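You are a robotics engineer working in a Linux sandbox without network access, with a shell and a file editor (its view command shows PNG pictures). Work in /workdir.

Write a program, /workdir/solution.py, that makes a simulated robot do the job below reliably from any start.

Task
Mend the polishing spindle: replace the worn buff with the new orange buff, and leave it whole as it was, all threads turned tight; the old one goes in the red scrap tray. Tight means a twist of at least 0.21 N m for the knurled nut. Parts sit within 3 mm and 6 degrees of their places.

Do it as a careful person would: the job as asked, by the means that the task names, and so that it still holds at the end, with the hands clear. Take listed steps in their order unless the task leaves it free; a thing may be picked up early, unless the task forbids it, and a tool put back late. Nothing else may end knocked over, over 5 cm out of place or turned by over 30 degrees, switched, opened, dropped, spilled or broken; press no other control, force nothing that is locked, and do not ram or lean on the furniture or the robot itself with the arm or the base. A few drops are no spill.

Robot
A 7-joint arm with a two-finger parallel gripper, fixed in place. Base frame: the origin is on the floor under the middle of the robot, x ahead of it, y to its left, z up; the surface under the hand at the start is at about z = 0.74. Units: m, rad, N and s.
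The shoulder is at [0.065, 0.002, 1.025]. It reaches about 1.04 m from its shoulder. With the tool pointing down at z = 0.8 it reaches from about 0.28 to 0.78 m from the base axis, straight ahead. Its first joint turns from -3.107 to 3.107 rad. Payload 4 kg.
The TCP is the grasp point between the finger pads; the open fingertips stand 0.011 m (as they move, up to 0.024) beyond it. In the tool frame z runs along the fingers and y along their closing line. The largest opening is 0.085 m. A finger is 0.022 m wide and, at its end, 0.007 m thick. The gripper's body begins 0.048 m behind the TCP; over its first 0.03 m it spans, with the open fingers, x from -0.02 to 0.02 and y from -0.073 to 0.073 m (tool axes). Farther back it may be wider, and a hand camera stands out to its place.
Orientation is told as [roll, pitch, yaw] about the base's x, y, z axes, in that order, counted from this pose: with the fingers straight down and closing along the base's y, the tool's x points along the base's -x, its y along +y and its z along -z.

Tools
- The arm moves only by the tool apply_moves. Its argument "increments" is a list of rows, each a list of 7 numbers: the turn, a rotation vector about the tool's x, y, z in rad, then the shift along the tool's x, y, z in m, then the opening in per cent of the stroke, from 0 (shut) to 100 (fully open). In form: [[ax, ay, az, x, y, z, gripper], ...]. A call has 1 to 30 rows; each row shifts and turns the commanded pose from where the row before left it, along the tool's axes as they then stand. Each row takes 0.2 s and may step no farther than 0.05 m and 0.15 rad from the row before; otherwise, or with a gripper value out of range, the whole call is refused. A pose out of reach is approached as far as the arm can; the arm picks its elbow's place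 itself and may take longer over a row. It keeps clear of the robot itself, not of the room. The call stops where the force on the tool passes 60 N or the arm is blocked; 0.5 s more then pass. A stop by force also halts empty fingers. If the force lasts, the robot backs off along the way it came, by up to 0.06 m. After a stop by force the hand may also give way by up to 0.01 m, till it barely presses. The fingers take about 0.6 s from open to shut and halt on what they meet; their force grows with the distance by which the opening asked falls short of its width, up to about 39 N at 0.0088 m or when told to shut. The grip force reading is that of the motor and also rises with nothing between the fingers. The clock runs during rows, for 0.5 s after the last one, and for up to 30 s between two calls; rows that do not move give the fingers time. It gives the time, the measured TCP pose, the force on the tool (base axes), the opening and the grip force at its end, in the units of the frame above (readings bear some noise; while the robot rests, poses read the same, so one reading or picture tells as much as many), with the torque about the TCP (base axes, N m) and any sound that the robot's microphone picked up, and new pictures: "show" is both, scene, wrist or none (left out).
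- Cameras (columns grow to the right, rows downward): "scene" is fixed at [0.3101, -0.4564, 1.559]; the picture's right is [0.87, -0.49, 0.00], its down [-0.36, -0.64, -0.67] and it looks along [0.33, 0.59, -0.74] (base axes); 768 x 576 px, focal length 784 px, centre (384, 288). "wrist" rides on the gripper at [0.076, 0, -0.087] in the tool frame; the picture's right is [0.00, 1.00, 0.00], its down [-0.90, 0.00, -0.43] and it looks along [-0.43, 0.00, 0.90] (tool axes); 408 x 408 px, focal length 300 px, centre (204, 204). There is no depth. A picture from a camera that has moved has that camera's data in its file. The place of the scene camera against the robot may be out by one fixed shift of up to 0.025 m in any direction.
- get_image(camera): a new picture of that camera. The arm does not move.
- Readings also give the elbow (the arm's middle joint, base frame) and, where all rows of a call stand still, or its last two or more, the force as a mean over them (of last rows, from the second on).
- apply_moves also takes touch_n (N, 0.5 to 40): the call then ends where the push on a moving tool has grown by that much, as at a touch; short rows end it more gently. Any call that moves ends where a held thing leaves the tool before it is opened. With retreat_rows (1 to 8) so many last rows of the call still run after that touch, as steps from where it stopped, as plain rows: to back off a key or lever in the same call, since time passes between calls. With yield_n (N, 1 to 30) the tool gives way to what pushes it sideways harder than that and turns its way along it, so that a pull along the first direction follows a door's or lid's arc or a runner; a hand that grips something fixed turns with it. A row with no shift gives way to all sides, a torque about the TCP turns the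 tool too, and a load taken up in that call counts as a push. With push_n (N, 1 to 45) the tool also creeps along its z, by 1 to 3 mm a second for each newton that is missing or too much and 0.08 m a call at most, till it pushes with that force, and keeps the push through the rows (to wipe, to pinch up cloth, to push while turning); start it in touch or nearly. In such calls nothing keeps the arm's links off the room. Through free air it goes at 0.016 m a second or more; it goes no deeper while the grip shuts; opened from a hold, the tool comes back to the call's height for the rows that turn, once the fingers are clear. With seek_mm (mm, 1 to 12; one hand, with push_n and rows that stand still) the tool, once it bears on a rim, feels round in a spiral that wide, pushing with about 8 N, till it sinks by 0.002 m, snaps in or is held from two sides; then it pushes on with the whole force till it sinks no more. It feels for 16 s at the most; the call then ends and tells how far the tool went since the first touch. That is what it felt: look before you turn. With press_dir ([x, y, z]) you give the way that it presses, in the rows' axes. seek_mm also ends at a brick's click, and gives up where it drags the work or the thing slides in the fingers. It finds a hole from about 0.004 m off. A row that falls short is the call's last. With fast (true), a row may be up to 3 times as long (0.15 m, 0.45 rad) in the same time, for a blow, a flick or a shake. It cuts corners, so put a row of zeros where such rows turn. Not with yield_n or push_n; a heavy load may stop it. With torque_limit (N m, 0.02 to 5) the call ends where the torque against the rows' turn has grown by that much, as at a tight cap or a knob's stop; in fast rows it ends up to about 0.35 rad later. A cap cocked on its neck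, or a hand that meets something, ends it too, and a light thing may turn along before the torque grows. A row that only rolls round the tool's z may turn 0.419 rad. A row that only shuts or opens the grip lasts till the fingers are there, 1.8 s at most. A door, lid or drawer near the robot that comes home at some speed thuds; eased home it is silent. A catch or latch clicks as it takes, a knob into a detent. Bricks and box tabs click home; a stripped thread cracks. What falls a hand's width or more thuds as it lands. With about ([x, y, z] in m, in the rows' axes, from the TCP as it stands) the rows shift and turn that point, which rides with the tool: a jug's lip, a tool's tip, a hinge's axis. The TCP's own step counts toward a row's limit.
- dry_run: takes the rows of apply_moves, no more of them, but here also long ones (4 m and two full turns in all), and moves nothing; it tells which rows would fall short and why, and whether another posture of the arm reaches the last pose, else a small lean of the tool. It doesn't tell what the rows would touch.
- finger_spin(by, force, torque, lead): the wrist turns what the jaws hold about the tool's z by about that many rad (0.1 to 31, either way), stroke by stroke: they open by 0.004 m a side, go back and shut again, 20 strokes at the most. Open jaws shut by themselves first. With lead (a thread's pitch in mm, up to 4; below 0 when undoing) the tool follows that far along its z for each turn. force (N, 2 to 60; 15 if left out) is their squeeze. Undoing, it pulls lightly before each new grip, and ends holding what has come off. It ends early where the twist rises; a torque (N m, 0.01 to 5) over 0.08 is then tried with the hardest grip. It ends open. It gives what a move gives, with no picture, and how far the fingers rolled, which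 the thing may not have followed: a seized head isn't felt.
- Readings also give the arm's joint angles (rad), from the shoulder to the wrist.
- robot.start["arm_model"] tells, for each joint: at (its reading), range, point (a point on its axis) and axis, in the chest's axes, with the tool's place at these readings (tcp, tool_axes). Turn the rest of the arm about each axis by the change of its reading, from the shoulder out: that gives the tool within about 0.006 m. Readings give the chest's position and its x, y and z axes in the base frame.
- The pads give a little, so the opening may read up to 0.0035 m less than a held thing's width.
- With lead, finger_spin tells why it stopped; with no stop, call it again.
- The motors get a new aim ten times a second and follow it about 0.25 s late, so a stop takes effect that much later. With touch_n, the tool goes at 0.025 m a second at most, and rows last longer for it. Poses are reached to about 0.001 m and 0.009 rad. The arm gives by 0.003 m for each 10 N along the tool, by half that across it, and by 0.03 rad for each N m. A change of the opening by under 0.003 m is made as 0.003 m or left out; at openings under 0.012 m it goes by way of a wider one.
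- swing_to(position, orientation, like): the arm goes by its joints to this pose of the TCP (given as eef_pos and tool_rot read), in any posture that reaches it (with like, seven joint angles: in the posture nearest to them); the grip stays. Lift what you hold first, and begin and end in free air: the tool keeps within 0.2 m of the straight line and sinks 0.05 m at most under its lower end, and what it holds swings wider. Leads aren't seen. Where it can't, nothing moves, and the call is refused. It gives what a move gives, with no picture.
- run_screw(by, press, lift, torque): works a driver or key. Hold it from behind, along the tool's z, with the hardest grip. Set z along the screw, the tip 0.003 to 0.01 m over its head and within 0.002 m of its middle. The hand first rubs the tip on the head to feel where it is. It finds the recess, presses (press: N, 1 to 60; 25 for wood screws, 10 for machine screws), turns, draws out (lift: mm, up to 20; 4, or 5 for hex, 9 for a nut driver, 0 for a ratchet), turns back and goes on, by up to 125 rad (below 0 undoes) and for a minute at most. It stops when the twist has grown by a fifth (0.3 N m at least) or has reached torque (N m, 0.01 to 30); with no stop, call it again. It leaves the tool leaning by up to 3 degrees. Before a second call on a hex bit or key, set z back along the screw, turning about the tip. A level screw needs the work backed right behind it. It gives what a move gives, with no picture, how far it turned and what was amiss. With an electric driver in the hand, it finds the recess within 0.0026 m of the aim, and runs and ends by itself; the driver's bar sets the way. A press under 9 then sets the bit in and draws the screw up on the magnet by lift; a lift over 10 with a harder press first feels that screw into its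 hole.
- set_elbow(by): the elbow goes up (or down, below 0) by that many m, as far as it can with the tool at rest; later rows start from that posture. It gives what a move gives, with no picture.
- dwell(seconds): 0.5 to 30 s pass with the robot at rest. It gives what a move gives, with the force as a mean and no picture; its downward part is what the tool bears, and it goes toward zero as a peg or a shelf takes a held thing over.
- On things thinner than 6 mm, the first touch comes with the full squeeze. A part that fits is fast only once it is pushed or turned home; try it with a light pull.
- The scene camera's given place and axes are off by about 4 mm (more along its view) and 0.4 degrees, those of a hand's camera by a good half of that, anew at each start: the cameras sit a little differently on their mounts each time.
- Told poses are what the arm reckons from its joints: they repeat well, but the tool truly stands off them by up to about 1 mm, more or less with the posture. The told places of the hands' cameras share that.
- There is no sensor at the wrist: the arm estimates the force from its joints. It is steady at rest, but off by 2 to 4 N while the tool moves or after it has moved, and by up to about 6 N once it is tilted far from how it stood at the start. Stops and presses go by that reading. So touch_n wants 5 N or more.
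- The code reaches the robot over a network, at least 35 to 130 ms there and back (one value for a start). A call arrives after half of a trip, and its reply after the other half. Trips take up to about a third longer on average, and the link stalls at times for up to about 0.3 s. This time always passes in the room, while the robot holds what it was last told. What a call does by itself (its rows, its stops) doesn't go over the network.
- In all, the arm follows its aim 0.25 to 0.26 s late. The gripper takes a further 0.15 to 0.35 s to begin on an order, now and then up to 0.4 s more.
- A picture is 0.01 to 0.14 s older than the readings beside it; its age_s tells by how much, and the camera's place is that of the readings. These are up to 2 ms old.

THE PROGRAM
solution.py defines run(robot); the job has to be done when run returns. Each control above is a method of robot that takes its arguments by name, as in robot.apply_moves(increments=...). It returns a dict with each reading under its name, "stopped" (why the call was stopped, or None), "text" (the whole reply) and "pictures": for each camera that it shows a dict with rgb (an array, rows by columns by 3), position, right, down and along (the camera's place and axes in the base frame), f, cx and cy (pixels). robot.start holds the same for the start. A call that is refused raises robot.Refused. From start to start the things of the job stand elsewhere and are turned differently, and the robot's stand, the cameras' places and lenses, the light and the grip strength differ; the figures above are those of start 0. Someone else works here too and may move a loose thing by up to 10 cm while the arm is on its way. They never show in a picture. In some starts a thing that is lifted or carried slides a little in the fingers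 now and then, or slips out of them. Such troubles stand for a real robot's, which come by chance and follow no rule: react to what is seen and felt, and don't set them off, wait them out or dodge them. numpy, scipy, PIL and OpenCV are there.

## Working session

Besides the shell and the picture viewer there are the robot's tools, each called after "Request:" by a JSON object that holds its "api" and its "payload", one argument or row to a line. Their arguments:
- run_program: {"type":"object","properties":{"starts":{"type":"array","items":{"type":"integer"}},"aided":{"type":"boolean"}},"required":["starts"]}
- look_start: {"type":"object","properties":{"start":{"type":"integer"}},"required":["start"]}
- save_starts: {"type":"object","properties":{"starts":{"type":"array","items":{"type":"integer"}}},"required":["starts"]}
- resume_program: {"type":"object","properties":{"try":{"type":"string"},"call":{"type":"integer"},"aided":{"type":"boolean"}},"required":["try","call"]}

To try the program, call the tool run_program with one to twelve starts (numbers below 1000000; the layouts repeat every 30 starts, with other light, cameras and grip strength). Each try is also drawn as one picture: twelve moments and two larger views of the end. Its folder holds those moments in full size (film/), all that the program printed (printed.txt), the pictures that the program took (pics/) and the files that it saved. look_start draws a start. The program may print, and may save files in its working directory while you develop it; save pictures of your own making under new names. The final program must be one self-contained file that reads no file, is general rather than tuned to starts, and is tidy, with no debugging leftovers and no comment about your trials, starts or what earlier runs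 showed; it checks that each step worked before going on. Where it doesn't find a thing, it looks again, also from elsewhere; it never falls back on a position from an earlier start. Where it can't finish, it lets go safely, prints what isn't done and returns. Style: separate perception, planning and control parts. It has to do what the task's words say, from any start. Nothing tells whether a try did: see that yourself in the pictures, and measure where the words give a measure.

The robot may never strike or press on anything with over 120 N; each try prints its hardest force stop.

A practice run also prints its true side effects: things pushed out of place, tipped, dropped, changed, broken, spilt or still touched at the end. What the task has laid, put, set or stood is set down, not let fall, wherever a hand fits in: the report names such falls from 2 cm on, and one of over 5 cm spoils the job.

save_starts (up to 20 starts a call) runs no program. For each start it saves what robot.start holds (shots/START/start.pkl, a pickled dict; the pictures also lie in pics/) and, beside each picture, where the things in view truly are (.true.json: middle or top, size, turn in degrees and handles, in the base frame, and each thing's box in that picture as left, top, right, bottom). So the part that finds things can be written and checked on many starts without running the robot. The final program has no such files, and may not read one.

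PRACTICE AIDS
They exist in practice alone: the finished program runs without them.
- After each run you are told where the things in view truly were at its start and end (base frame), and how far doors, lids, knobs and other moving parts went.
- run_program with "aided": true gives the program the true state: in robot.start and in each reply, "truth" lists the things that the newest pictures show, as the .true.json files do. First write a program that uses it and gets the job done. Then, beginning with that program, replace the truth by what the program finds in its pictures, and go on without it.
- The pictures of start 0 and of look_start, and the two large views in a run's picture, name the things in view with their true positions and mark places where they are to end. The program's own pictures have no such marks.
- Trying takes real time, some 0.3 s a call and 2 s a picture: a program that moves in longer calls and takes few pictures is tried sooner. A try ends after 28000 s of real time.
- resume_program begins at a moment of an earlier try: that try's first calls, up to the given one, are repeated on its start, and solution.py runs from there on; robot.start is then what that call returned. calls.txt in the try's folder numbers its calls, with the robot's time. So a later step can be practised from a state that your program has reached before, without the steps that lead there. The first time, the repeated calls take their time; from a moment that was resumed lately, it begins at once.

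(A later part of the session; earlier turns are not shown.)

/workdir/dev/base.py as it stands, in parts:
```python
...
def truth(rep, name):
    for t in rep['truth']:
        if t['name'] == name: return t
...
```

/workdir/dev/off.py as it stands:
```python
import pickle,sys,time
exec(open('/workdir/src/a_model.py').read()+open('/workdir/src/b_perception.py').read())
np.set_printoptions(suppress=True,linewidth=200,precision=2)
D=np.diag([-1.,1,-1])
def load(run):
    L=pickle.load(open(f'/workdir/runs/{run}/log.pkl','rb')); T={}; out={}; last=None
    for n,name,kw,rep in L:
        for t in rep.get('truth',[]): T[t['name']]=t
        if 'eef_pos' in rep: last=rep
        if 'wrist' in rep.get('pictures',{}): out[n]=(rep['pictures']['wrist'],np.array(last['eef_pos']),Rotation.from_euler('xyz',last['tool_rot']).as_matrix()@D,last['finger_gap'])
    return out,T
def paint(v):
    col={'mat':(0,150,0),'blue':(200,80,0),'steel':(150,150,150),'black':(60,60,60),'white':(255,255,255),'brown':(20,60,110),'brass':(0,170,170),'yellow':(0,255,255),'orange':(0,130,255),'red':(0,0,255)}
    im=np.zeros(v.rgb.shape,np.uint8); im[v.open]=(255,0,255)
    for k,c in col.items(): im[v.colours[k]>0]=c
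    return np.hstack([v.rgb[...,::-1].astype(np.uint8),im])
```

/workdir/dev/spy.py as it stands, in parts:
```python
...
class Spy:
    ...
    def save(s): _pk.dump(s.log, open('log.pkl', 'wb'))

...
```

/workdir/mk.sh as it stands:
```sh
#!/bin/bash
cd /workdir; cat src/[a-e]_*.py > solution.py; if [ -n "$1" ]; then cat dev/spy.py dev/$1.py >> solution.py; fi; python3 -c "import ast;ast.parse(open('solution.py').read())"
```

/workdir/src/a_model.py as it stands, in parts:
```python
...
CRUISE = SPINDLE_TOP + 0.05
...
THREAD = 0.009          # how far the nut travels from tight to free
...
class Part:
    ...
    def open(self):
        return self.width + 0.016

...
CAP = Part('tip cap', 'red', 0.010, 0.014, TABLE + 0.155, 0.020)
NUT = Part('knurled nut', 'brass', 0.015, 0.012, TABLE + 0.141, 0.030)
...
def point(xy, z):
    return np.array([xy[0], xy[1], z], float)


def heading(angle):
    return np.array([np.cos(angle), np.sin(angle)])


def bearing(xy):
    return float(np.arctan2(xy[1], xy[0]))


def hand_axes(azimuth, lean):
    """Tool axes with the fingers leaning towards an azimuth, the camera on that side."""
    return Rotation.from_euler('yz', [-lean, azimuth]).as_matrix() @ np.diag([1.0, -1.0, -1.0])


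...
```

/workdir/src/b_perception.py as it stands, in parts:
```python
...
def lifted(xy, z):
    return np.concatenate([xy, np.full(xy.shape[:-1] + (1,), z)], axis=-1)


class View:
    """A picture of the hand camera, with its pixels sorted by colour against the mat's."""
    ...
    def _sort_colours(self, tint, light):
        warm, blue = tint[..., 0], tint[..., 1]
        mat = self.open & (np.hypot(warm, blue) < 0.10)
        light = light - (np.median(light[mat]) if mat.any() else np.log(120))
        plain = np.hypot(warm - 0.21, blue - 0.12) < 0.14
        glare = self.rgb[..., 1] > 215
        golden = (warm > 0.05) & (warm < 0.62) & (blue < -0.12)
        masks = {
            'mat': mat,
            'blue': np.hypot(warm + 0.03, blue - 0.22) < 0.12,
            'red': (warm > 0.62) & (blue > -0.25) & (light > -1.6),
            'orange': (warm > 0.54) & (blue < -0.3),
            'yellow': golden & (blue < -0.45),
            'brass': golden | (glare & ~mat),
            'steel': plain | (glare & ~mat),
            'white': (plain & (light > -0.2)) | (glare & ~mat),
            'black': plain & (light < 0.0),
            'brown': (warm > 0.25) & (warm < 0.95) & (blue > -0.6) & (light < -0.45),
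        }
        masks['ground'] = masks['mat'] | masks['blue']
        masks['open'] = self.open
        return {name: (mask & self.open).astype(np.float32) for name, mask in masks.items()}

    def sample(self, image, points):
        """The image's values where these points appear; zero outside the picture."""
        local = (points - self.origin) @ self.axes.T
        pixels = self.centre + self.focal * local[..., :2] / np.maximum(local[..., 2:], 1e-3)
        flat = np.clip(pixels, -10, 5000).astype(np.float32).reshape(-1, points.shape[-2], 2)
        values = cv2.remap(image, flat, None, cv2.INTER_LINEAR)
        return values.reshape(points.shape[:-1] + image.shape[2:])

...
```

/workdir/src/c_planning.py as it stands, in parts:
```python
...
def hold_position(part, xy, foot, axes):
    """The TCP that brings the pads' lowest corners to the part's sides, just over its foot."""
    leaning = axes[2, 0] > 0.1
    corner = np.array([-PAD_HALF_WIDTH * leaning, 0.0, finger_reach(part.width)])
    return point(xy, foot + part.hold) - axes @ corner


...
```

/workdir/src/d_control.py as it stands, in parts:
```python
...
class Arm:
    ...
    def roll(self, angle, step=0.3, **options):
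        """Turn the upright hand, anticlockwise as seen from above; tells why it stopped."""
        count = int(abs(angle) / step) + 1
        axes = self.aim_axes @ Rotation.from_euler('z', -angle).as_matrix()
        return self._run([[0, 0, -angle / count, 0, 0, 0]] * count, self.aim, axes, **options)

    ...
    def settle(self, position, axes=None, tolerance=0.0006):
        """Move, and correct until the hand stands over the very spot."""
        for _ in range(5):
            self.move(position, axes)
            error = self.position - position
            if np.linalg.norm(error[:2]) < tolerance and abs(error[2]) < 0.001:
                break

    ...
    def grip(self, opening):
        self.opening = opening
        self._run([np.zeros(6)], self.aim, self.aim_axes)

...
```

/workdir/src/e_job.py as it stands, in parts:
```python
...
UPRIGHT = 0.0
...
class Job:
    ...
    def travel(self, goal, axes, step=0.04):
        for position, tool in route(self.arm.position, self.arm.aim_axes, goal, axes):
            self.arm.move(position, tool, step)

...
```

View /workdir/dev/m1.png

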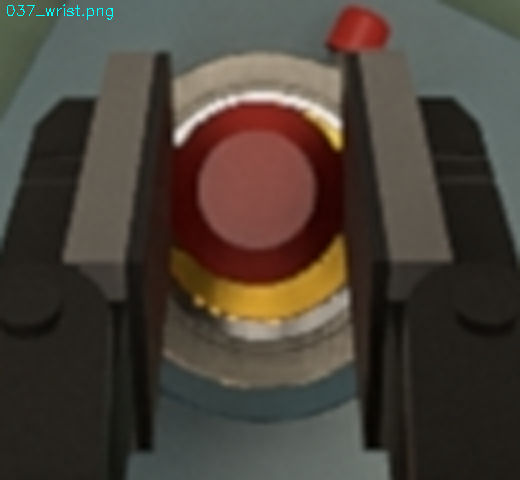

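```bash
cd /workdir && cat > dev/o3.py <<'EOF'
exec(open('/workdir/dev/off.py').read())
P,T=load('019_start0'); n=max(P); pic,tcp,ax,gap=P[n]
v=View(pic,tcp,ax,gap,np.array([0,0,-0.0051]),np.array([-0.1496,-0.2527]))
logs=np.log(cv2.GaussianBlur(v.rgb,(0,0),0.8)+4); tint=logs[...,[0,2]]-logs[...,[1]]-v.mat_tint
for r in range(244,294,3): print(r, v.rgb[r,204], tint[r,204], v.colours['red'][r,204], v.open[r,204])
cv2.imwrite('dev/m1.png',cv2.resize(paint(v),None,fx=1.5,fy=1.5))
EOF
python3 dev/o3.py
```

```text
244 [217.19 191.31 186.36] [0.3  0.22] 0.0 True
247 [129.84  39.92  32.58] [1.16 0.09] 1.0 True
250 [134.88  37.76  28.74] [1.33 0.02] 1.0 True
253 [141.71  68.13  60.14] [0.88 0.13] 1.0 True
256 [140.86  76.41  67.2 ] [0.74 0.14] 1.0 True
259 [141.51  77.7   69.39] [0.73 0.14] 1.0 True
262 [138.    77.02  68.19] [0.71 0.14] 1.0 True
265 [136.79  76.96  68.17] [0.7  0.14] 1.0 True
268 [134.57  77.22  68.74] [0.69 0.14] 1.0 True
271 [132.67  75.8   67.83] [0.69 0.15] 1.0 True
274 [130.24  74.78  66.8 ] [0.68 0.15] 1.0 True
277 [127.56  75.18  66.95] [0.66 0.15] 1.0 True
280 [124.46  75.    68.03] [0.65 0.16] 1.0 True
283 [83.24 26.64 20.25] [1.12 0.04] 1.0 True
286 [87.2  24.27 17.35] [ 1.33 -0.04] 1.0 True
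289 [89.65 26.88  8.73] [ 1.14 -0.63] 0.0 True
292 [189.41 137.81  51.03] [ 0.48 -0.74] 0.0 True
```

```bash
cd /workdir && cat >> dev/o3.py <<'EOF'
c=np.array([0.596,0.0601]); face=lifted(c+0.0072*heading(np.linspace(0,2*np.pi,40)).T,0.929)
print(v.sample(v.colours['open'],face), v.sample(v.colours['red'],face)); print(v.sample(v.rgb,face)[::4]); print(v.sample(logs[...,1],face)[::4]-np.median(logs[...,1][v.colours['mat']>0]))
EOF
python3 dev/o3.py | tail -16
```

```text
289 [89.65 26.88  8.73] [ 1.14 -0.63] 0.0 True
292 [189.41 137.81  51.03] [ 0.48 -0.74] 0.0 True
[1.   1.   0.   0.   0.19 1.   1.   1.   1.   1.   1.   1.   1.   1.   1.   1.   1.   1.   1.   1.   1.   1.   1.   1.   1.   1.   1.   1.   1.   1.   1.   1.   1.   1.   1.   1.   1.   1.   1.
 1.  ] [0.84 0.34 0.   0.   0.   0.34 0.2  0.   0.09 0.3  1.   1.   1.   1.   1.   0.9  0.   0.   0.   0.   0.   0.   0.   0.   0.   0.   0.19 1.   1.   1.   1.   1.   1.   1.   1.   1.   1.   1.   1.
 0.84]
[[ 72.78  18.9   13.83]
 [ 57.38  10.81   7.53]
 [ 63.9   12.     7.43]
 [ 82.82  22.73  15.55]
 [ 64.71  14.63  10.06]
 [ 40.74   3.83   2.01]
 [ 47.4    6.16   3.26]
 [100.23  26.6   19.96]
 [134.38  40.42  31.51]
 [105.47  32.06  24.68]]
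[-1.43 -1.78 -1.78 -1.35 -1.69 -2.41 -2.12 -1.18 -0.83 -1.  ]
```

```bash
cd /workdir && sed -i "s/(light > -1.6)/(light > -2.6)/" src/b_perception.py && ./mk.sh t1
```

```text
(no output)
```

Request:
{"api": "run_program", "payload": {
  "starts": [0],
  "aided": true
}}

```text
start 0: the program ran to its end; ended at 580 s after 400 calls; force stops 0; side effects: none; picture: runs/020_start0/film.png
truly, at the start (base frame, m): new orange buff middle [0.593, -0.147, 0.748], turned 118.0 degrees; yellow buff middle [0.595, 0.06, 0.83], turned -90.0 degrees; white buff middle [0.595, 0.06, 0.86], turned -90.0 degrees; steel flange middle [0.595, 0.06, 0.874], turned -90.0 degrees; knurled nut middle [0.595, 0.06, 0.887], turned -90.0 degrees; red tip cap middle [0.595, 0.06, 0.905], turned -90.0 degrees; worn buff middle [0.595, 0.06, 0.8], turned -90.0 degrees; red scrap tray top [0.655, 0.28, 0.744], turned -90.0 degrees
truly, at the end (base frame, m): new orange buff middle [0.595, 0.06, 0.8], turned 114.0 degrees; yellow buff middle [0.595, 0.06, 0.83], turned -89.0 degrees; white buff middle [0.595, 0.06, 0.86], turned -83.0 degrees; steel flange middle [0.595, 0.06, 0.874], turned -89.0 degrees; knurled nut middle [0.595, 0.06, 0.896], turned -148.0 degrees; red tip cap middle [0.495, 0.182, 0.749], turned -75.0 degrees; worn buff middle [0.651, 0.278, 0.752], turned -71.0 degrees; leaflet middle [0.848, -0.055, 0.873], turned -87.0 degrees; scrap tray middle [0.655, 0.28, 0.754], turned -90.0 degrees
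```

```bash
cd /workdir && T=runs/020_start0/trace.txt; grep -n "centre_camera\|STATE" $T | cut -c1-400; f() { sed 's/apply //; s/ Tz[-0-9.]*//; s/stopped in row//; s/{.touch_n.: /T/' | cut -c1-170; }; awk '/take_from_rod worn/,/set_down/' $T | f; awk '/put_on_rod new buff/,/put_on_rod yellow/' $T | f
```

```text
29:>> centre_camera tip cap
33:<< centre_camera -0.0007693961641135432
490:STATE [0.0006535355989197044, -0.00018286608354747824, -0.006351378830591787] [-0.14894819259643555, -0.25092458724975586] {1.2: [0.5961911481395199, 0.05895506710963291], 0.0: [0.5956327511143023, 0.0599563217336382], -1.2: [0.5949023658905502, 0.059879030299271045]} {'tip cap': [0.4940000000000003, 0.18200000000000072]}
>> take_from_rod worn buff
#212 t345 n4  p[0.4073, 0.2979, 0.9639] F[2.1, 0.9, 0.8] g67.6/0.1 worn b[0.595, 0.06, 0.8] t0
#213 t347 n8  p[0.5929, 0.0625, 0.9642] F[1.9, -0.7, 0.0] g67.6/0.1 worn b[0.595, 0.06, 0.8] t0
#214 t350 n8  p[0.5927, 0.0637, 0.8209] F[1.7, -1.0, 0.3] g67.6/0.0 worn b[0.595, 0.06, 0.8] t0
#215 t350 n1  p[0.5931, 0.0645, 0.8096] F[1.0, -0.2, 1.2] g67.6/0.0 worn b[0.595, 0.06, 0.8] t0
#216 t351 n1  p[0.5927, 0.0642, 0.8099] F[1.0, -1.6, 0.7] g67.6/0.2 worn b[0.595, 0.06, 0.8] t0
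#217 t352 n1  p[0.5923, 0.0639, 0.81] F[0.0, -0.7, 2.5] g49.6/1.9 worn b[0.595, 0.06, 0.8] t0
#218 t354 n4  p[0.5922, 0.064, 0.8213] F[0.4, -1.3, -0.7] g49.3/1.2 worn b[0.595, 0.06, 0.812] t0
#219 t354 n4  p[0.5927, 0.0636, 0.8263] F[0.9, -0.2, -0.4] g49.3/1.5  2: LEFT | worn b[0.595, 0.06, 0.817] t0
#220 t356 n4  p[0.5926, 0.0636, 0.8384] F[0.5, -0.7, -1.4] g49.3/1.8 worn b[0.595, 0.06, 0.829] t0
#221 t357 n4  p[0.5928, 0.0633, 0.8505] F[2.7, 0.8, -0.3] g49.6/1.3 worn b[0.595, 0.06, 0.841] t0
#222 t358 n4  p[0.5926, 0.0637, 0.862] F[1.7, -1.4, -0.4] g49.6/2.5 worn b[0.595, 0.06, 0.852] t0
#223 t360 n4  p[0.5923, 0.0636, 0.8741] F[0.6, -0.1, 0.2] g49.6/2.0 worn b[0.595, 0.06, 0.864] t0
#224 t361 n4  p[0.5926, 0.0637, 0.8857] F[-0.4, -0.2, -0.8] g49.6/2.1 worn b[0.595, 0.06, 0.876] t0
#225 t363 n4  p[0.5928, 0.0641, 0.8984] F[1.7, -1.6, -0.7] g49.6/1.6 worn b[0.595, 0.06, 0.888] t0
#226 t364 n4  p[0.5928, 0.064, 0.9095] F[2.0, -0.2, 0.8] g49.6/1.6 worn b[0.595, 0.06, 0.9] t0
#227 t365 n4  p[0.593, 0.0645, 0.9223] F[2.0, -0.7, -0.2] g49.6/1.1 worn b[0.595, 0.061, 0.912] t0
#228 t367 n4  p[0.5926, 0.0644, 0.9337] F[2.2, -0.3, -0.1] g49.6/1.9 worn b[0.595, 0.061, 0.924] t0
>> set_down worn buff [0.651 0.277] 0.744 0.7
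>> put_on_rod new buff -1.2 0.792
#245 t390 n7  p[0.59, -0.1416, 0.9648] F[1.2, 0.3, 0.8] g49.3/2.8 new or[0.593, -0.146, 0.948] t0 | orange[0.775, 0.685, 0.756] t0
#246 t392 n9  p[0.5934, 0.0638, 0.9634] F[1.5, 0.4, -1.2] g49.3/2.4 new or[0.596, 0.059, 0.946] t0 | orange[0.775, 0.685, 0.756] t0
#247 t393 n2  p[0.5931, 0.0631, 0.934] F[1.4, -0.3, 0.8] g49.3/2.2 new or[0.596, 0.059, 0.917] t0 | orange[0.775, 0.685, 0.756] t0
>> place_in_hand new buff
   fit r26.0 z0.925 at [0.5953 0.0588] moved [ 0.1 -0.1] r25.65 s1.00
<< place_in_hand [0.5953 0.0588]
#249 t394 n1  p[0.5924, 0.0646, 0.9297] F[2.7, 0.7, 1.6] g49.3/2.5 new or[0.595, 0.06, 0.913] t0 | orange[0.775, 0.685, 0.756] t0
#250 t395 n1  p[0.5932, 0.0638, 0.9297] F[2.9, 1.6, 1.0] g49.3/2.7 new or[0.596, 0.059, 0.913] t0 | orange[0.775, 0.685, 0.756] t0
#251 t396 n1  p[0.5932, 0.0639, 0.9296] F[3.1, 1.6, 1.1] g49.3/2.7 new or[0.596, 0.06, 0.913] t0 | orange[0.775, 0.685, 0.756] t0
#252 t396 n1  p[0.5922, 0.0647, 0.9298] F[1.8, 1.1, 0.0] g49.3/2.4 new or[0.595, 0.06, 0.913] t0 | orange[0.775, 0.685, 0.756] t0
#253 t397 n1  p[0.593, 0.0638, 0.9287] F[2.5, 0.7, 1.1] g49.3/2.5 new or[0.596, 0.059, 0.912] t0 | orange[0.775, 0.685, 0.756] t0
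#254 t398 n4 T7} p[0.5925, 0.0642, 0.9161] F[2.0, -1.2, -0.5] g49.3/2.2 new or[0.595, 0.06, 0.899] t0 | orange[0.775, 0.685, 0.756] t0
#255 t400 n4 T9} p[0.5927, 0.0641, 0.9045] F[2.4, -0.2, -0.1] g49.3/2.1 new or[0.595, 0.06, 0.887] t0 | orange[0.775, 0.685, 0.756] t0
#256 t401 n4 T9} p[0.5923, 0.0643, 0.8923] F[2.7, -1.3, 0.4] g49.3/2.3 new or[0.595, 0.06, 0.876] t0 | orange[0.775, 0.685, 0.756] t0
#257 t403 n4 T9} p[0.5924, 0.0641, 0.8807] F[2.0, -0.5, 0.9] g49.3/2.4 new or[0.595, 0.06, 0.864] t0 | orange[0.775, 0.685, 0.756] t0
#258 t404 n4 T9} p[0.5924, 0.064, 0.8688] F[2.1, -0.9, 0.2] g49.3/2.0 new or[0.595, 0.06, 0.852] t0 | orange[0.775, 0.685, 0.756] t0
#259 t406 n4 T9} p[0.5923, 0.0639, 0.8567] F[3.5, 0.7, -0.7] g49.3/2.1 new or[0.595, 0.06, 0.84] t1 | orange[0.775, 0.685, 0.756] t0
#260 t407 n4 T9} p[0.5928, 0.0634, 0.8455] F[0.7, -1.0, -0.5] g48.7/2.2 new or[0.595, 0.06, 0.829] t1 | orange[0.775, 0.685, 0.756] t0
#261 t408 n4 T9} p[0.5926, 0.064, 0.8362] F[-0.8, -2.3, 1.0] g48.7/2.0  4: LEFT | new or[0.595, 0.06, 0.82] t1 | orange[0.775, 0.685, 0.756] t0
#262 t409 n4 T9} p[0.5921, 0.0642, 0.824] F[2.5, 0.6, 0.6] g49.3/2.4 new or[0.595, 0.06, 0.808] t1 | orange[0.775, 0.685, 0.756] t0
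#263 t410 n3 T9} p[0.5924, 0.064, 0.8162] F[2.7, 0.5, 1.8] g49.3/3.1 new or[0.595, 0.06, 0.8] t1 | orange[0.775, 0.685, 0.756] t0
<< put_on_rod 0.0006594804659473263
>> let_go_on_rod new buff
#264 t412 n1  p[0.5924, 0.064, 0.8162] F[3.1, 0.8, 1.5] g67.9/0.1 new or[0.595, 0.06, 0.8] t0 | orange[0.775, 0.685, 0.756] t0
#265 t414 n8  p[0.5918, 0.0637, 0.9645] F[2.0, -1.0, -1.5] g67.9/0.1 new or[0.595, 0.06, 0.8] t0 | orange[0.775, 0.685, 0.756] t0
>> take_from_bench lower spacer
#266 t417 n8  p[0.4091, 0.2973, 0.9636] F[2.5, 1.0, 0.4] g42.0/0.1 
#267 t419 n4  p[0.4082, 0.2983, 0.8262] F[2.1, 1.0, 0.1] g42.0/0.0 
>> look_for lower spacer [0.414 0.294] 0.74 
   fit r13.0 z0.754 at [0.4147 0.2923] moved [0.7 0.3] r12.93 s0.78
<< look_for [0.4147 0.2923]
#269 t420 n1  p[0.4089, 0.2959, 0.7927] F[0.0, 1.5, -0.1] g42.0/0.0 black [0.431, 0.223, 0.747] t0
   fit r13.0 z0.754 at [0.4147 0.2928] moved [0.  0.5] r12.88 s0.79
#271 t422 n7 T7} p[0.4084, 0.2968, 0.7669] F[2.1, 1.5, -0.9] g42.0/0.0 black [0.431, 0.223, 0.747] t0
#272 t422 n1  p[0.4084, 0.2968, 0.7673] F[1.9, 1.3, -1.0] g42.0/0.0 black [0.431, 0.223, 0.747] t0
#273 t424 n1  p[0.4084, 0.297, 0.7673] F[2.7, 1.0, 0.8] g26.1/39.2 black [0.431, 0.223, 0.747] t0
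#274 t425 n2  p[0.4093, 0.2966, 0.7971] F[1.4, 1.4, -0.3] g26.1/38.8 black [0.431, 0.223, 0.747] t0
<< take_from_bench -1.2
>> put_on_rod lower spacer -1.2 0.808
#275 t427 n7  p[0.4093, 0.2972, 0.9643] F[3.3, 0.2, -1.0] g26.1/38.7 black [0.431, 0.223, 0.747] t0
#276 t430 n12  p[0.5926, 0.0656, 0.9631] F[2.2, 0.4, -0.4] g26.1/38.8 black [0.431, 0.223, 0.747] t0
#277 t431 n2  p[0.5916, 0.0665, 0.9367] F[1.7, -1.8, 1.3] g26.1/38.2 black [0.431, 0.223, 0.747] t0
>> place_in_hand lower spacer
   fit r13.0 z0.924 at [0.595  0.0608] moved [0.4 0.4] r13.17 s0.87
<< place_in_hand [0.595  0.0608]
#279 t432 n1  p[0.5916, 0.0665, 0.9334] F[1.2, -0.2, -0.3] g26.1/39.5 black [0.595, 0.06, 0.913] t0
#280 t433 n1  p[0.5914, 0.0651, 0.9315] F[1.8, 0.8, -0.1] g26.1/39.0 black [0.595, 0.059, 0.912] t0
#281 t434 n1  p[0.5917, 0.0655, 0.932] F[3.4, 0.3, 2.0] g26.1/38.7 black [0.595, 0.059, 0.912] t0
#282 t435 n4 T7} p[0.5917, 0.0652, 0.9194] F[1.9, -0.2, 2.0] g26.1/38.6 black [0.595, 0.059, 0.9] t0
#283 t437 n4 T9} p[0.5915, 0.0654, 0.907] F[2.3, -1.1, 0.2] g26.1/38.9 black [0.595, 0.059, 0.887] t0
#284 t438 n4 T9} p[0.5914, 0.0655, 0.8949] F[3.0, -0.2, 1.1] g26.1/38.6 black [0.595, 0.059, 0.875] t0
#285 t439 n4 T9} p[0.5917, 0.0656, 0.8829] F[0.9, 0.5, 1.4] g26.1/39.0 black [0.595, 0.06, 0.863] t0
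#286 t441 n4 T9} p[0.5917, 0.0654, 0.8713] F[1.4, 0.4, 2.0] g26.1/39.3 black [0.595, 0.06, 0.851] t0
#287 t442 n4 T9} p[0.5916, 0.0653, 0.8587] F[1.1, 0.1, -0.7] g26.1/38.6 black [0.595, 0.06, 0.839] t0
#288 t443 n4 T9} p[0.5917, 0.0657, 0.8468] F[1.9, 0.0, 1.8] g26.1/38.8 black [0.595, 0.06, 0.827] t0
#289 t445 n4 T9} p[0.5918, 0.0656, 0.8349] F[1.0, -0.4, 1.1] g26.1/38.8 black [0.595, 0.06, 0.815] t0
<< put_on_rod 0.0007344214112581238
>> let_go_on_rod lower spacer
#290 t446 n1  p[0.5918, 0.0656, 0.8349] F[1.0, -0.5, 1.4] g41.5/0.1 black [0.595, 0.06, 0.815] t0
#291 t448 n7  p[0.5921, 0.0648, 0.9638] F[0.6, 0.4, -1.6] g41.5/0.0 black [0.595, 0.06, 0.815] t0
>> take_from_bench yellow buff
#292 t451 n8  p[0.4844, 0.3442, 0.9641] F[0.9, 0.6, -0.3] g68.7/0.0 yellow[0.486, 0.342, 0.748] t0
#293 t453 n4  p[0.4814, 0.3452, 0.8247] F[1.0, 1.9, 0.3] g68.7/0.1 yellow[0.486, 0.342, 0.748] t0
>> look_for yellow buff [0.486 0.342] 0.74 
   fit r26.0 z0.756 at [0.4855 0.3407] moved [-0.5  0.7] r25.74 s1.00
<< look_for [0.4855 0.3407]
#295 t454 n1  p[0.4828, 0.3432, 0.7896] F[0.8, -1.3, 1.6] g68.7/0.1 yellow[0.486, 0.342, 0.748] t0
#296 t454 n1  p[0.4816, 0.3433, 0.7894] F[1.0, -1.2, 1.1] g68.7/0.2 yellow[0.486, 0.342, 0.748] t0
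   fit r26.0 z0.756 at [0.4858 0.3408] moved [0.3 0. ] r25.74 s1.00
#298 t457 n7 T7} p[0.481, 0.3433, 0.7647] F[3.0, 2.3, -0.4] g68.7/0.1 yellow[0.486, 0.342, 0.748] t0
#299 t457 n1  p[0.4809, 0.3435, 0.765] F[3.1, 2.4, -0.4] g68.7/0.1 yellow[0.486, 0.342, 0.748] t0
#300 t458 n1  p[0.482, 0.3427, 0.7641] F[0.9, 1.0, 0.5] g68.7/0.1 yellow[0.486, 0.342, 0.748] t0
#301 t460 n1  p[0.4814, 0.343, 0.7648] F[2.1, -1.4, 1.6] g49.6/2.4 yellow[0.486, 0.341, 0.748] t0
#302 t461 n3  p[0.4819, 0.3436, 0.7947] F[2.6, 1.7, -0.2] g49.6/2.5 yellow[0.486, 0.341, 0.778] t0
<< take_from_bench -1.2
>> put_on_rod yellow buff -1.2 0.822
```

```bash
cd /workdir && cat > dev/st0.py <<'EOF'
def restore(robot):
    spy = Spy(robot); j = Job(spy)
    j.eye.shift = np.array([0.00065, -0.00018, -0.00635]); j.eye.mat_tint = np.array([-0.149, -0.251])
    j.axis = {1.2: np.array([0.5962, 0.05896]), 0.0: np.array([0.59563, 0.05996]), -1.2: np.array([0.5949, 0.05988])}; j.spindle = j.axis[0.0]
    j.places[CAP] = np.array([0.494, 0.182]); j.arm.opening = j.arm.gap
    return spy, j, j.arm
EOF
cat dev/st0.py > dev/t4.py; cat >> dev/t4.py <<'EOF'
def run(robot):
    spy, j, arm = restore(robot); spy.watch = 'nut'
    j.travel(point(j.spindle, CRUISE), hand_axes(bearing(j.spindle), 0.0))
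    axes = hand_axes(bearing(j.spindle), 0.0)
    arm.settle(hold_position(NUT, j.axis[UPRIGHT], NUT.seat + THREAD - 0.001, axes), axes)
    for k in range(4):
        r = spy.finger_spin(by=31, force=15, torque=0.35, lead=1.5)
        print(r['text'][:900].split('truth')[0]); print(spy.truth['knurled nut'])
        if r['stopped']: break
    spy.save()
EOF
./mk.sh t4
```

```text
(no output)
```

Request:
{"api": "resume_program", "payload": {
  "try": "020_start0",
  "call": 400,
  "aided": true
}}

```text
start 0: the program ran to its end; ended at 772 s after 5 calls; force stops 0; side effects: none; picture: runs/021_start0/film.png
truly, at the start (base frame, m): new orange buff middle [0.593, -0.147, 0.748], turned 118.0 degrees; yellow buff middle [0.595, 0.06, 0.83], turned -90.0 degrees; white buff middle [0.595, 0.06, 0.86], turned -90.0 degrees; steel flange middle [0.595, 0.06, 0.874], turned -90.0 degrees; knurled nut middle [0.595, 0.06, 0.887], turned -90.0 degrees; red tip cap middle [0.595, 0.06, 0.905], turned -90.0 degrees; worn buff middle [0.595, 0.06, 0.8], turned -90.0 degrees; red scrap tray top [0.655, 0.28, 0.744], turned -90.0 degrees
truly, at the end (base frame, m): new orange buff middle [0.595, 0.06, 0.8], turned 114.0 degrees; yellow buff middle [0.595, 0.06, 0.83], turned -89.0 degrees; white buff middle [0.595, 0.06, 0.86], turned -83.0 degrees; steel flange middle [0.595, 0.06, 0.874], turned -89.0 degrees; knurled nut middle [0.595, 0.06, 0.887], turned 141.0 degrees; red tip cap middle [0.495, 0.182, 0.749], turned -75.0 degrees; worn buff middle [0.651, 0.278, 0.752], turned -71.0 degrees; scrap tray middle [0.655, 0.28, 0.754], turned -90.0 degrees; leaflet middle [0.848, -0.055, 0.873], turned -87.0 degrees
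t: 648.5
eef_pos: [0.5944, 0.0602, 0.9118]
tool_rot: [-0.014, 0.0, -0.256]
contact_force: [1.2, 0.3, -0.7]
mean force: [0.94, 0.09, -0.7]
torque: [0.01, 0.29, 0.11]
finger_gap: 0.0447
finger_force: 0.0
joint angles: [0.586, 0.778, 0.885, 1.388, -0.593, 1.258, -3.061]
elbow: [0.3132, 0.1591, 1.3208]
chest position: [0.0, -0.0, 1.0247]
chest axes: [[1.0, 0.0, 0.0], [0.0, 1.0, 0.0], [0.0, 0.0, 1.0]]
fingers rolled: 16.057
strokes: 6
{'name': 'knurled nut', 'centre': [0.595, 0.06, 0.892], 'size': [0.03, 0.03, 0.012], 'yaw': 10.0, 'tilt': 0, 'foot_top_z': [0.886, 0.898]}
t: 721.0
eef_pos: [0.5945, 0.0597, 0.9094]
tool_rot: [0.004, -0.005, -0.091]
contact_force: [2.0, 0.7, 0.0]
mean force: [2.06, 0.62, 0.01]
torque: [0.01, 0.25, 0.04]
finger_gap: 0.0447
finger_force: 0.1
joint angles: [0.543, 0.747, 0.801, 1.405, -0.552, 1.215, -2.918]
elbow: [0.3112, 0.1431, 1.3302]
chest position: [0.0, -0.0, 1.0247]
chest axes: [[1.0, 0.0, 0.0], [0.0, 1.0, 0.0], [0.0, 0.0, 1.0]]
fingers rolled: 15.533
strokes: 6
{'name': 'knurled nut', 'centre': [0.595, 0.06, 0.888], 'size': [0.03, 0.03, 0.012], 'yaw': -163.0, 'tilt': 0, 'foot_top_z': [0.882, 0.894]}
t: 771.5
eef_pos: [0.5938, 0.0603, 0.9081]
tool_rot: [-0.002, 0.009, 3.019]
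contact_force: [3.4, 0.5, -0.5]
mean force: [3.51, 0.63, -0.54]
torque: [-0.06, 0.46, 0.01]
finger_gap: 0.0447
finger_force: 0.0
joint angles: [0.122, 0.649, 0.023, 1.391, -0.014, 1.093, -0.222]
elbow: [0.3131, 0.0261, 1.36]
chest position: [0.0, -0.0, 1.0247]
chest axes: [[1.0, 0.0, 0.0], [0.0, 1.0, 0.0], [0.0, 0.0, 1.0]]
fingers rolled: 6.964
strokes: 5
stopped: the twist at the wrist rose to the torque asked for
{'name': 'knurled nut', 'centre': [0.595, 0.06, 0.887], 'size': [0.03, 0.03, 0.012], 'yaw': 141.0, 'tilt': 0, 'foot_top_z': [0.881, 0.893]}
```

```bash
cd /workdir && cat dev/st0.py > dev/t4.py; cat >> dev/t4.py <<'EOF'
def run(robot):
    spy, j, arm = restore(robot); spy.watch = 'nut'
    axes = hand_axes(bearing(j.spindle), 0.0)
    arm.settle(hold_position(NUT, j.axis[UPRIGHT], NUT.seat - 0.001, axes), axes)
    def st(): return '[%.3f Tz%.2f y%.0f%s]' % (arm.reading['tool_rot'][2] % (2*np.pi), arm.reading['torque'][2], spy.truth['knurled nut']['yaw'], ' ' + arm.reading['text'].split('heard')[1][:10] if 'heard' in arm.reading['text'] else '')
    out = [st()]; arm.grip(0); out.append(st())
    for k in range(14):
        arm.roll(-0.01 if k < 5 else -0.06); out.append(st())
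    arm.grip(NUT.open); out.append(st()); print(*out)
    out = []; arm.roll(-0.2); out.append(st()); arm.grip(0)
    for k in range(8):
        arm.roll(-0.25); out.append(st())
    arm.grip(NUT.open); out.append(st()); print(*out)
    out = []; arm.roll(0.2); out.append(st()); arm.grip(0)
    for k in range(14):
        arm.roll(0.02 if k < 4 else 0.2); out.append(st())
    arm.grip(NUT.open); out.append(st()); print(*out)
    spy.save()
EOF
./mk.sh t4; cat runs/021_start0/calls.txt | tail -6
```

```text
400 580.2 s apply_moves
401 582.9 s apply_moves
402 583.9 s apply_moves
403 648.5 s finger_spin
404 721.0 s finger_spin
405 771.5 s finger_spin
```

Request:
{"api": "resume_program", "payload": {
  "try": "021_start0",
  "call": 405,
  "aided": true
}}

```text
start 0: the program ran to its end; ended at 813 s after 48 calls; force stops 0; side effects: none; picture: runs/022_start0/film.png
truly, at the start (base frame, m): new orange buff middle [0.593, -0.147, 0.748], turned 118.0 degrees; yellow buff middle [0.595, 0.06, 0.83], turned -90.0 degrees; white buff middle [0.595, 0.06, 0.86], turned -90.0 degrees; steel flange middle [0.595, 0.06, 0.874], turned -90.0 degrees; knurled nut middle [0.595, 0.06, 0.887], turned -90.0 degrees; red tip cap middle [0.595, 0.06, 0.905], turned -90.0 degrees; worn buff middle [0.595, 0.06, 0.8], turned -90.0 degrees; red scrap tray top [0.655, 0.28, 0.744], turned -90.0 degrees
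truly, at the end (base frame, m): new orange buff middle [0.595, 0.06, 0.8], turned 114.0 degrees; yellow buff middle [0.595, 0.06, 0.83], turned -88.0 degrees; white buff middle [0.595, 0.06, 0.86], turned -82.0 degrees; steel flange middle [0.595, 0.06, 0.874], turned -87.0 degrees; knurled nut middle [0.595, 0.06, 0.887], turned -105.0 degrees; red tip cap middle [0.495, 0.182, 0.749], turned -75.0 degrees; worn buff middle [0.651, 0.278, 0.752], turned -71.0 degrees; red scrap tray top [0.655, 0.28, 0.744], turned -90.0 degrees; scrap tray middle [0.655, 0.28, 0.754], turned -90.0 degrees; leaflet middle [0.848, -0.055, 0.873], turned -87.0 degrees
[3.234 Tz0.01 y141] [3.235 Tz0.06 y141] [3.234 Tz0.34 y140] [3.217 Tz0.11 y140] [3.215 Tz0.45 y140] [3.208 Tz0.35 y140] [3.201 Tz0.43 y140] [3.142 Tz0.51 y140] [3.080 Tz0.49 y140] [3.019 Tz0.47 y140] [2.957 Tz0.51 y140] [2.894 Tz0.32 y140] [2.831 Tz0.22 y140] [2.764 Tz0.09 y140] [2.717 Tz0.37 y140] [2.660 Tz0.60 y140] [2.648 Tz0.16 y140]
[2.449 Tz0.14 y140] [2.202 Tz0.32 y140] [1.960 Tz0.37 y140] [1.700 Tz0.24 y140] [1.464 Tz0.47 y140] [1.195 Tz0.02 y140] [0.962 Tz0.38 y140] [0.693 Tz0.15 y140] [0.468 Tz0.68 y136] [0.448 Tz0.06 y135]
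[0.648 Tz0.00 y135] [0.658 Tz-0.09 y136] [0.679 Tz-0.11 y137] [0.707 Tz0.03 y139] [0.722 Tz0.03 y140] [0.927 Tz0.06 y151] [1.124 Tz0.05 y163] [1.328 Tz0.11 y174] [1.527 Tz-0.07 y-174] [1.726 Tz0.07 y-163] [1.927 Tz0.08 y-151] [2.128 Tz0.01 y-140] [2.325 Tz-0.01 y-128] [2.529 Tz0.00 y-116] [2.728 Tz-0.03 y-105] [2.730 Tz-0.01 y-105]
```

```bash
cd /workdir && for r in 006 007 008; do echo == $r; grep -n -i "spin\|twist\|rolled\|torque\|T:" runs/${r}_start0/printed.txt | cut -c1-230 | head -14; done; awk '/unscrew_nut/,/park knurled/' runs/020_start0/trace.txt | sed -n '1,22p' | cut -c1-150
```

```text
== 006
1:## spin | t: 280.9 | p: [0.5951, 0.0598, 0.9188] | r: [0.02, -0.007, 0.03] | F: [1.0, 1.8, 0.5] | torque: [-0.2, 0.11, 0.0] | gap: 0.0441 | force: 0.1 | q: [-0.309, 0.773, -0.78, 1.353, 0.534, 1.22, 2.67] | fingers rolled: -3.14
3:## spin | t: 326.1 | p: [0.5949, 0.0601, 0.9211] | r: [0.019, -0.002, 0.005] | F: [0.7, -1.8, -2.0] | torque: [0.38, 0.0, 0.17] | gap: 0.0435 | force: 0.1 | q: [-0.302, 0.771, -0.77, 1.342, 0.522, 1.23, 2.655] | fingers rolled: 
5:## spin | t: 350.1 | p: [0.5951, 0.0605, 0.9262] | r: [-0.009, 0.019, -2.094] | F: [0.2, 1.0, -0.1] | torque: [-0.12, -0.06, 0.03] | gap: 0.0 | force: 27.9 | q: [-0.044, 0.653, -0.251, 1.347, 0.145, 1.154, 0.831] | fingers rolle
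7:##  go [0.5951 0.0605 0.9662] err [ 0.3  0.  -0.5] [0. 0. 0.] | t: 352.6 | p: [0.5954, 0.0605, 0.9657] | r: [-0.009, 0.019, -2.094] | F: [2.4, 0.2, -0.3] | torque: [0.15, 0.32, 0.03] | gap: 0.0 | force: 28.0 | q: [-0.044, 0.62, 
== 007
1:##  go [0.595 0.06  0.914] err [ 0.4 -0.1 -0.5] [ 0.001 -0.002  0.   ] | t: 261.2 | p: [0.5954, 0.0599, 0.9135] | r: [0.002, 0.0, -1.016] | F: [1.5, -1.8, 0.0] | torque: [0.31, 0.27, 0.07] | gap: 0.0473 | force: 0.1 | q: [-0.173
2:## grip 0 | t: 262.9 | p: [0.595, 0.0596, 0.9137] | r: [0.0, 0.0, -1.016] | F: [0.6, -0.5, 0.5] | torque: [0.14, 0.22, 0.01] | gap: 0.0287 | force: 38.7 | q: [-0.173, 0.714, -0.517, 1.354, 0.36, 1.166, 1.749]
3:##  go [0.595 0.06  0.915] err [ 0.  -0.4 -1.3] [0. 0. 0.] | t: 264.5 | p: [0.595, 0.0596, 0.9137] | r: [0.0, 0.0, -1.016] | F: [1.3, -0.3, -2.0] | torque: [0.16, 0.18, 0.01] | gap: 0.0287 | force: 39.1 | q: [-0.175, 0.714, -0.5
4:##  go [0.595 0.06  0.916] err [ 0.  -0.4 -2.3] [0. 0. 0.] | t: 265.2 | p: [0.595, 0.0596, 0.9137] | r: [0.0, 0.0, -1.016] | F: [1.3, -0.3, -4.9] | torque: [0.16, 0.19, 0.01] | gap: 0.0287 | force: 39.4 | q: [-0.175, 0.714, -0.5
5:##  go [0.595 0.06  0.917] err [ 0.  -0.4 -3.3] [0. 0. 0.] | t: 266.0 | p: [0.595, 0.0596, 0.9137] | r: [0.0, 0.0, -1.016] | F: [1.3, -0.1, -7.8] | torque: [0.13, 0.18, 0.01] | gap: 0.0287 | force: 38.9 | q: [-0.175, 0.714, -0.5
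6:##  go [0.595 0.06  0.918] err [ 0.  -0.4 -4.3] [0. 0. 0.] | t: 266.7 | p: [0.595, 0.0596, 0.9137] | r: [0.0, 0.0, -1.016] | F: [1.2, -0.1, -10.9] | torque: [0.12, 0.18, 0.02] | gap: 0.0287 | force: 38.6 | q: [-0.173, 0.714, -0.
8:##  go [0.595  0.06   0.9181] err [0.8 0.1 4.3] [ 0.001 -0.005  0.001] | t: 267.9 | p: [0.5958, 0.0601, 0.9224] | r: [0.004, -0.003, -0.735] | F: [-0.9, -0.4, 1.2] | torque: [0.02, 0.33, -0.01] | gap: 0.0287 | force: 38.7 | q: [
9:##  go [0.595  0.06   0.9182] err [ 0.1 -0.8 -1.3] [ 0.003 -0.004  0.002] | t: 269.7 | p: [0.5951, 0.0592, 0.9169] | r: [0.004, -0.002, -0.454] | F: [2.0, 0.0, -0.5] | torque: [0.2, 0.28, 0.08] | gap: 0.0287 | force: 38.2 | q: [
10:##  go [0.595  0.06   0.9183] err [-0.5 -0.2 -1.1] [-0.    -0.001 -0.   ] | t: 271.6 | p: [0.5945, 0.0598, 0.9172] | r: [0.0, -0.001, -0.176] | F: [2.6, 1.2, -1.1] | torque: [-0.02, 0.29, 0.01] | gap: 0.0287 | force: 39.1 | q: 
11:##  go [0.595  0.06   0.9184] err [-0.3 -0.3 -0.7] [ 0.002 -0.003  0.001] | t: 272.7 | p: [0.5947, 0.0597, 0.9177] | r: [0.002, -0.003, 0.105] | F: [1.3, -0.6, -1.3] | torque: [0.18, 0.27, 0.11] | gap: 0.0287 | force: 39.0 | q:
12:##  go [0.595  0.06   0.9185] err [ 0.2  0.2 -0.5] [-0.004  0.001  0.002] | t: 273.9 | p: [0.5952, 0.0602, 0.918] | r: [-0.003, 0.002, 0.386] | F: [1.1, 0.3, -1.7] | torque: [0.08, -0.02, -0.13] | gap: 0.0287 | force: 39.1 | q:
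13:##  go [0.595  0.06   0.9186] err [-0.1  0.4 -0.7] [-0.002 -0.001 -0.003] | t: 275.1 | p: [0.5949, 0.0604, 0.9179] | r: [-0.002, 0.0, 0.661] | F: [2.1, -0.3, -3.4] | torque: [0.06, 0.26, -0.03] | gap: 0.0287 | force: 39.0 | q: 
15:##  go [0.595  0.06   0.9386] err [-0.2 -0.7 -0.9] [-0.002 -0.001 -0.004] | t: 277.9 | p: [0.5948, 0.0593, 0.9377] | r: [-0.002, 0.0, 0.66] | F: [3.2, 0.4, -0.4] | torque: [0.01, 0.41, -0.05] | gap: 0.0287 | force: 38.7 | q: [-
== 008
1:##  go [0.595 0.06  0.97 ] err [0.5 0.9 0. ] [ 0.002 -0.001  0.003] | t: 278.6 | p: [0.5955, 0.0609, 0.97] | r: [-0.001, -0.002, 0.662] | F: [-0.8, -0.2, -0.6] | torque: [-0.06, -0.12, -0.1] | gap: 0.0287 | force: 39.2 | q: [-0.
2:##  go [0.595 0.06  0.97 ] err [0.  0.5 0.1] [ 0.006 -0.     0.008] | t: 281.4 | p: [0.595, 0.0605, 0.9701] | r: [0.005, 0.004, -0.742] | F: [1.2, 0.6, -1.5] | torque: [-0.01, 0.03, 0.07] | gap: 0.0287 | force: 38.8 | q: [-0.391
4:## swing | t: 291.2 | p: [0.4948, 0.16, 1.05] | r: [-0.002, 0.002, 2.145] | F: [0.5, -0.1, -1.9] | torque: [0.02, -0.03, 0.04] | gap: 0.0287 | force: 38.9 | q: [0.33, 0.375, -0.03, 1.379, 0.012, 1.388, -1.356]
5:##  go [0.445 0.13  0.96 ] err [ 0.  -0.2  0.8] [-0.001 -0.003  0.003] | t: 292.5 | p: [0.445, 0.1298, 0.9608] | r: [-0.002, 0.002, 2.145] | F: [1.6, 1.5, -2.0] | torque: [-0.23, 0.26, 0.09] | gap: 0.0287 | force: 39.0 | q: [0.3
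6:##  go [0.445 0.13  0.775] err [-0.2 -0.2  0.2] [-0.001 -0.003  0.005] | t: 294.0 | p: [0.4448, 0.1298, 0.7752] | r: [-0.002, 0.002, 2.147] | F: [1.9, 0.9, -0.4] | torque: [-0.1, 0.21, -0.03] | gap: 0.0287 | force: 38.4 | q: [0.
7:##  go [0.445 0.13  0.76 ] err [-0.4  0.6  4.5] [-0.001 -0.003  0.005] | t: 296.1 | p: [0.4446, 0.1306, 0.7645] | r: [-0.002, 0.002, 2.147] | F: [1.6, -0.3, 2.2] | torque: [0.05, 0.11, 0.04] | gap: 0.0287 | force: 39.1 | q: [0.3
9:## grip 55 | t: 297.3 | p: [0.4446, 0.1306, 0.7645] | r: [-0.002, 0.002, 2.147] | F: [1.5, -0.4, 2.1] | torque: [0.05, 0.1, 0.05] | gap: 0.0473 | force: 0.2 | q: [0.321, 0.674, -0.003, 1.995, 0.007, 0.471, -1.326]
10:##  go [0.445 0.13  0.96 ] err [-0.1  0.2  0.5] [-0.    -0.004  0.005] | t: 299.0 | p: [0.4449, 0.1302, 0.9605] | r: [-0.003, 0.002, 2.147] | F: [0.9, 1.1, -0.3] | torque: [-0.13, 0.06, 0.07] | gap: 0.0473 | force: 0.1 | q: [0.
12:## swing | t: 301.7 | p: [0.5451, 0.1108, 1.0504] | r: [0.0, 0.698, 1.943] | F: [0.5, -1.7, -0.5] | torque: [0.23, -0.18, 0.0] | gap: 0.0473 | force: 0.1 | q: [0.625, 0.524, 0.01, 1.375, 0.672, 1.471, -1.965]
14:##  go [0.5925 0.0665 0.9474] err [ 0.2  0.1 -0.5] [ 0.001  0.002 -0.002] | t: 303.1 | p: [0.5927, 0.0666, 0.9469] | r: [0.002, 0.698, 1.941] | F: [1.5, 1.3, 0.1] | torque: [-0.04, 0.01, 0.0] | gap: 0.0383 | force: 0.0 | q: [0.
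15:##  go [0.5925 0.0665 0.8994] err [-0.4 -0.2 -0.1] [0.001 0.002 0.   ] | t: 305.6 | p: [0.5921, 0.0663, 0.8993] | r: [0.002, 0.698, 1.943] | F: [1.3, -0.7, 2.3] | torque: [0.33, 0.06, 0.0] | gap: 0.0383 | force: 0.2 | q: [0.529
16:## grip 0 | t: 306.9 | p: [0.5921, 0.0665, 0.8996] | r: [0.0, 0.698, 1.943] | F: [1.5, -1.0, 2.7] | torque: [0.37, 0.06, 0.02] | gap: 0.0215 | force: 38.5 | q: [0.529, 0.735, 0.051, 1.527, 0.75, 1.114, -2.114]
17:##  go [0.5925 0.0665 0.9474] err [-0.6  0.2  0.5] [0.001 0.002 0.   ] | t: 309.4 | p: [0.5919, 0.0667, 0.9479] | r: [0.002, 0.698, 1.943] | F: [0.5, -1.9, -1.0] | torque: [0.28, -0.01, 0.12] | gap: 0.0215 | force: 38.9 | q: [0
18:##  go [0.4225 0.2865 0.9474] err [-0.3  0.3 -0.1] [-0.002  0.001 -0.001] | t: 311.4 | p: [0.4222, 0.2868, 0.9473] | r: [0.002, 0.702, 1.942] | F: [2.1, -0.6, -0.2] | torque: [0.28, 0.2, -0.05] | gap: 0.0215 | force: 38.1 | q: 
>> unscrew_nut
#36 t53 apply n4  p[0.4887, 0.1875, 0.9645] F[0.7, 0.4, -0.7] Tz-0.03 g46.1/0.0 red ti[0.495, 0.182, 0.749] t0
#37 t55 apply n9  p[0.5957, 0.0596, 0.9649] F[2.8, -0.5, -1.2] Tz0.11 g46.1/0.1 red ti[0.495, 0.182, 0.749] t0
#38 t56 apply n2  p[0.5958, 0.0598, 0.9053] F[2.6, -1.1, 1.1] Tz0.02 g46.1/0.0 red ti[0.495, 0.182, 0.749] t0
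#39 t58 apply n1  p[0.5948, 0.0603, 0.9054] F[-0.4, -0.7, -1.1] Tz0.14 g29.3/38.3 red ti[0.495, 0.182, 0.749] t0
#40 t59 apply n1  p[0.5948, 0.0603, 0.9054] F[-0.4, -0.7, -1.4] Tz0.15 g29.3/38.6 red ti[0.495, 0.182, 0.749] t0
#41 t63 apply n14  p[0.5944, 0.0601, 0.9064] F[-3.0, 2.4, -0.5] Tz-0.11 g29.3/37.9 red ti[0.495, 0.182, 0.749] t0
#42 t65 apply n1  p[0.5944, 0.0601, 0.9065] F[1.7, -0.6, -0.9] Tz0.07 g46.4/0.0 red ti[0.495, 0.182, 0.749] t0
#43 t69 apply n11  p[0.5953, 0.0592, 0.9065] F[0.4, 0.5, 0.8] Tz-0.04 g46.4/0.1 red ti[0.495, 0.182, 0.749] t0
#44 t70 apply n1  p[0.5953, 0.0592, 0.9067] F[0.3, 0.7, 0.8] Tz-0.05 g46.4/0.0 red ti[0.495, 0.182, 0.749] t0
#45 t71 apply n1  p[0.5953, 0.0593, 0.9053] F[1.5, 0.0, -0.3] Tz-0.01 g46.4/0.0 red ti[0.495, 0.182, 0.749] t0
#46 t71 apply n1  p[0.5958, 0.0602, 0.9064] F[1.2, -1.3, -0.2] Tz-0.09 g46.4/0.0 red ti[0.495, 0.182, 0.749] t0
#47 t73 apply n1  p[0.5946, 0.0605, 0.907] F[-1.1, 0.2, 0.3] Tz-0.10 g29.6/38.8 red ti[0.495, 0.182, 0.749] t0
#48 t74 apply n3  p[0.5946, 0.0606, 0.907] F[-0.6, 0.6, -10.0] Tz-0.11 g29.6/38.8 red ti[0.495, 0.182, 0.749] t0
#49 t78 apply n14  p[0.595, 0.0599, 0.9081] F[-5.3, 1.5, -8.3] Tz-0.04 g29.6/38.9 red ti[0.495, 0.182, 0.749] t0
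#50 t80 apply n1  p[0.5953, 0.0598, 0.9084] F[1.8, -0.6, -0.1] Tz0.10 g45.5/0.1 red ti[0.495, 0.182, 0.749] t0
#51 t84 apply n11  p[0.5955, 0.0599, 0.9115] F[1.4, 0.1, -1.5] Tz-0.08 g45.5/0.1 red ti[0.495, 0.182, 0.749] t0
#52 t85 apply n1  p[0.5954, 0.0598, 0.9068] F[0.3, -0.2, -0.3] Tz0.07 g45.5/0.1 red ti[0.495, 0.182, 0.749] t0
#53 t86 apply n1  p[0.5944, 0.0602, 0.9073] F[-1.6, -0.2, -0.1] Tz0.02 g29.9/38.4 red ti[0.495, 0.182, 0.749] t0
#54 t88 apply n3  p[0.5945, 0.0602, 0.9073] F[-1.7, 0.5, -10.2] Tz0.03 g29.9/39.0 red ti[0.495, 0.182, 0.749] t0
#55 t91 apply n14  p[0.5946, 0.0601, 0.9088] F[-5.4, 2.6, -9.5] Tz-0.12 g29.6/38.4 red ti[0.495, 0.182, 0.749] t0
#56 t93 apply n1  p[0.5949, 0.06, 0.9091] F[1.3, -1.1, -2.5] Tz0.08 g45.5/0.0 red ti[0.495, 0.182, 0.749] t0
```

```bash
cd /workdir && cat dev/st0.py > dev/t4.py; cat >> dev/t4.py <<'EOF'
def run(robot):
    spy, j, arm = restore(robot); spy.watch = 'nut'; arm.opening = 0
    def st(): return '[%.3f Tz%.2f y%.0f%s]' % (arm.reading['tool_rot'][2] % (2*np.pi), arm.reading['torque'][2], spy.truth['knurled nut']['yaw'], ' ' + arm.reading['text'].split('heard')[1][:10] if 'heard' in arm.reading['text'] else '')
    def undo():
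        arm.grip(0); out = [st()]
        for k in range(9):
            arm.roll(0.012 if k < 6 else 0.1); out.append(st())
        print('undo', *out)
    undo()
    for tq in (0.25, 0.45):
        r = spy.finger_spin(by=6, force=15, torque=tq, lead=1.5); arm.reading = r; arm.aim, arm.aim_axes = arm.position, arm.axes
        print('spin', tq, st(), r['text'].split('fingers rolled')[1].split('truth')[0].replace('\n', ' ')); undo()
    for tq in (0.6, 0.9, 1.5):
        r = spy.finger_spin(by=3, force=40, torque=tq, lead=1.5); arm.reading = r
        print('spin', tq, st(), r['text'].split('fingers rolled')[1].split('truth')[0].replace('\n', ' '))
    arm.aim, arm.aim_axes = arm.position, arm.axes; undo()
    spy.save()
EOF
./mk.sh t4
```

```text
(no output)
```

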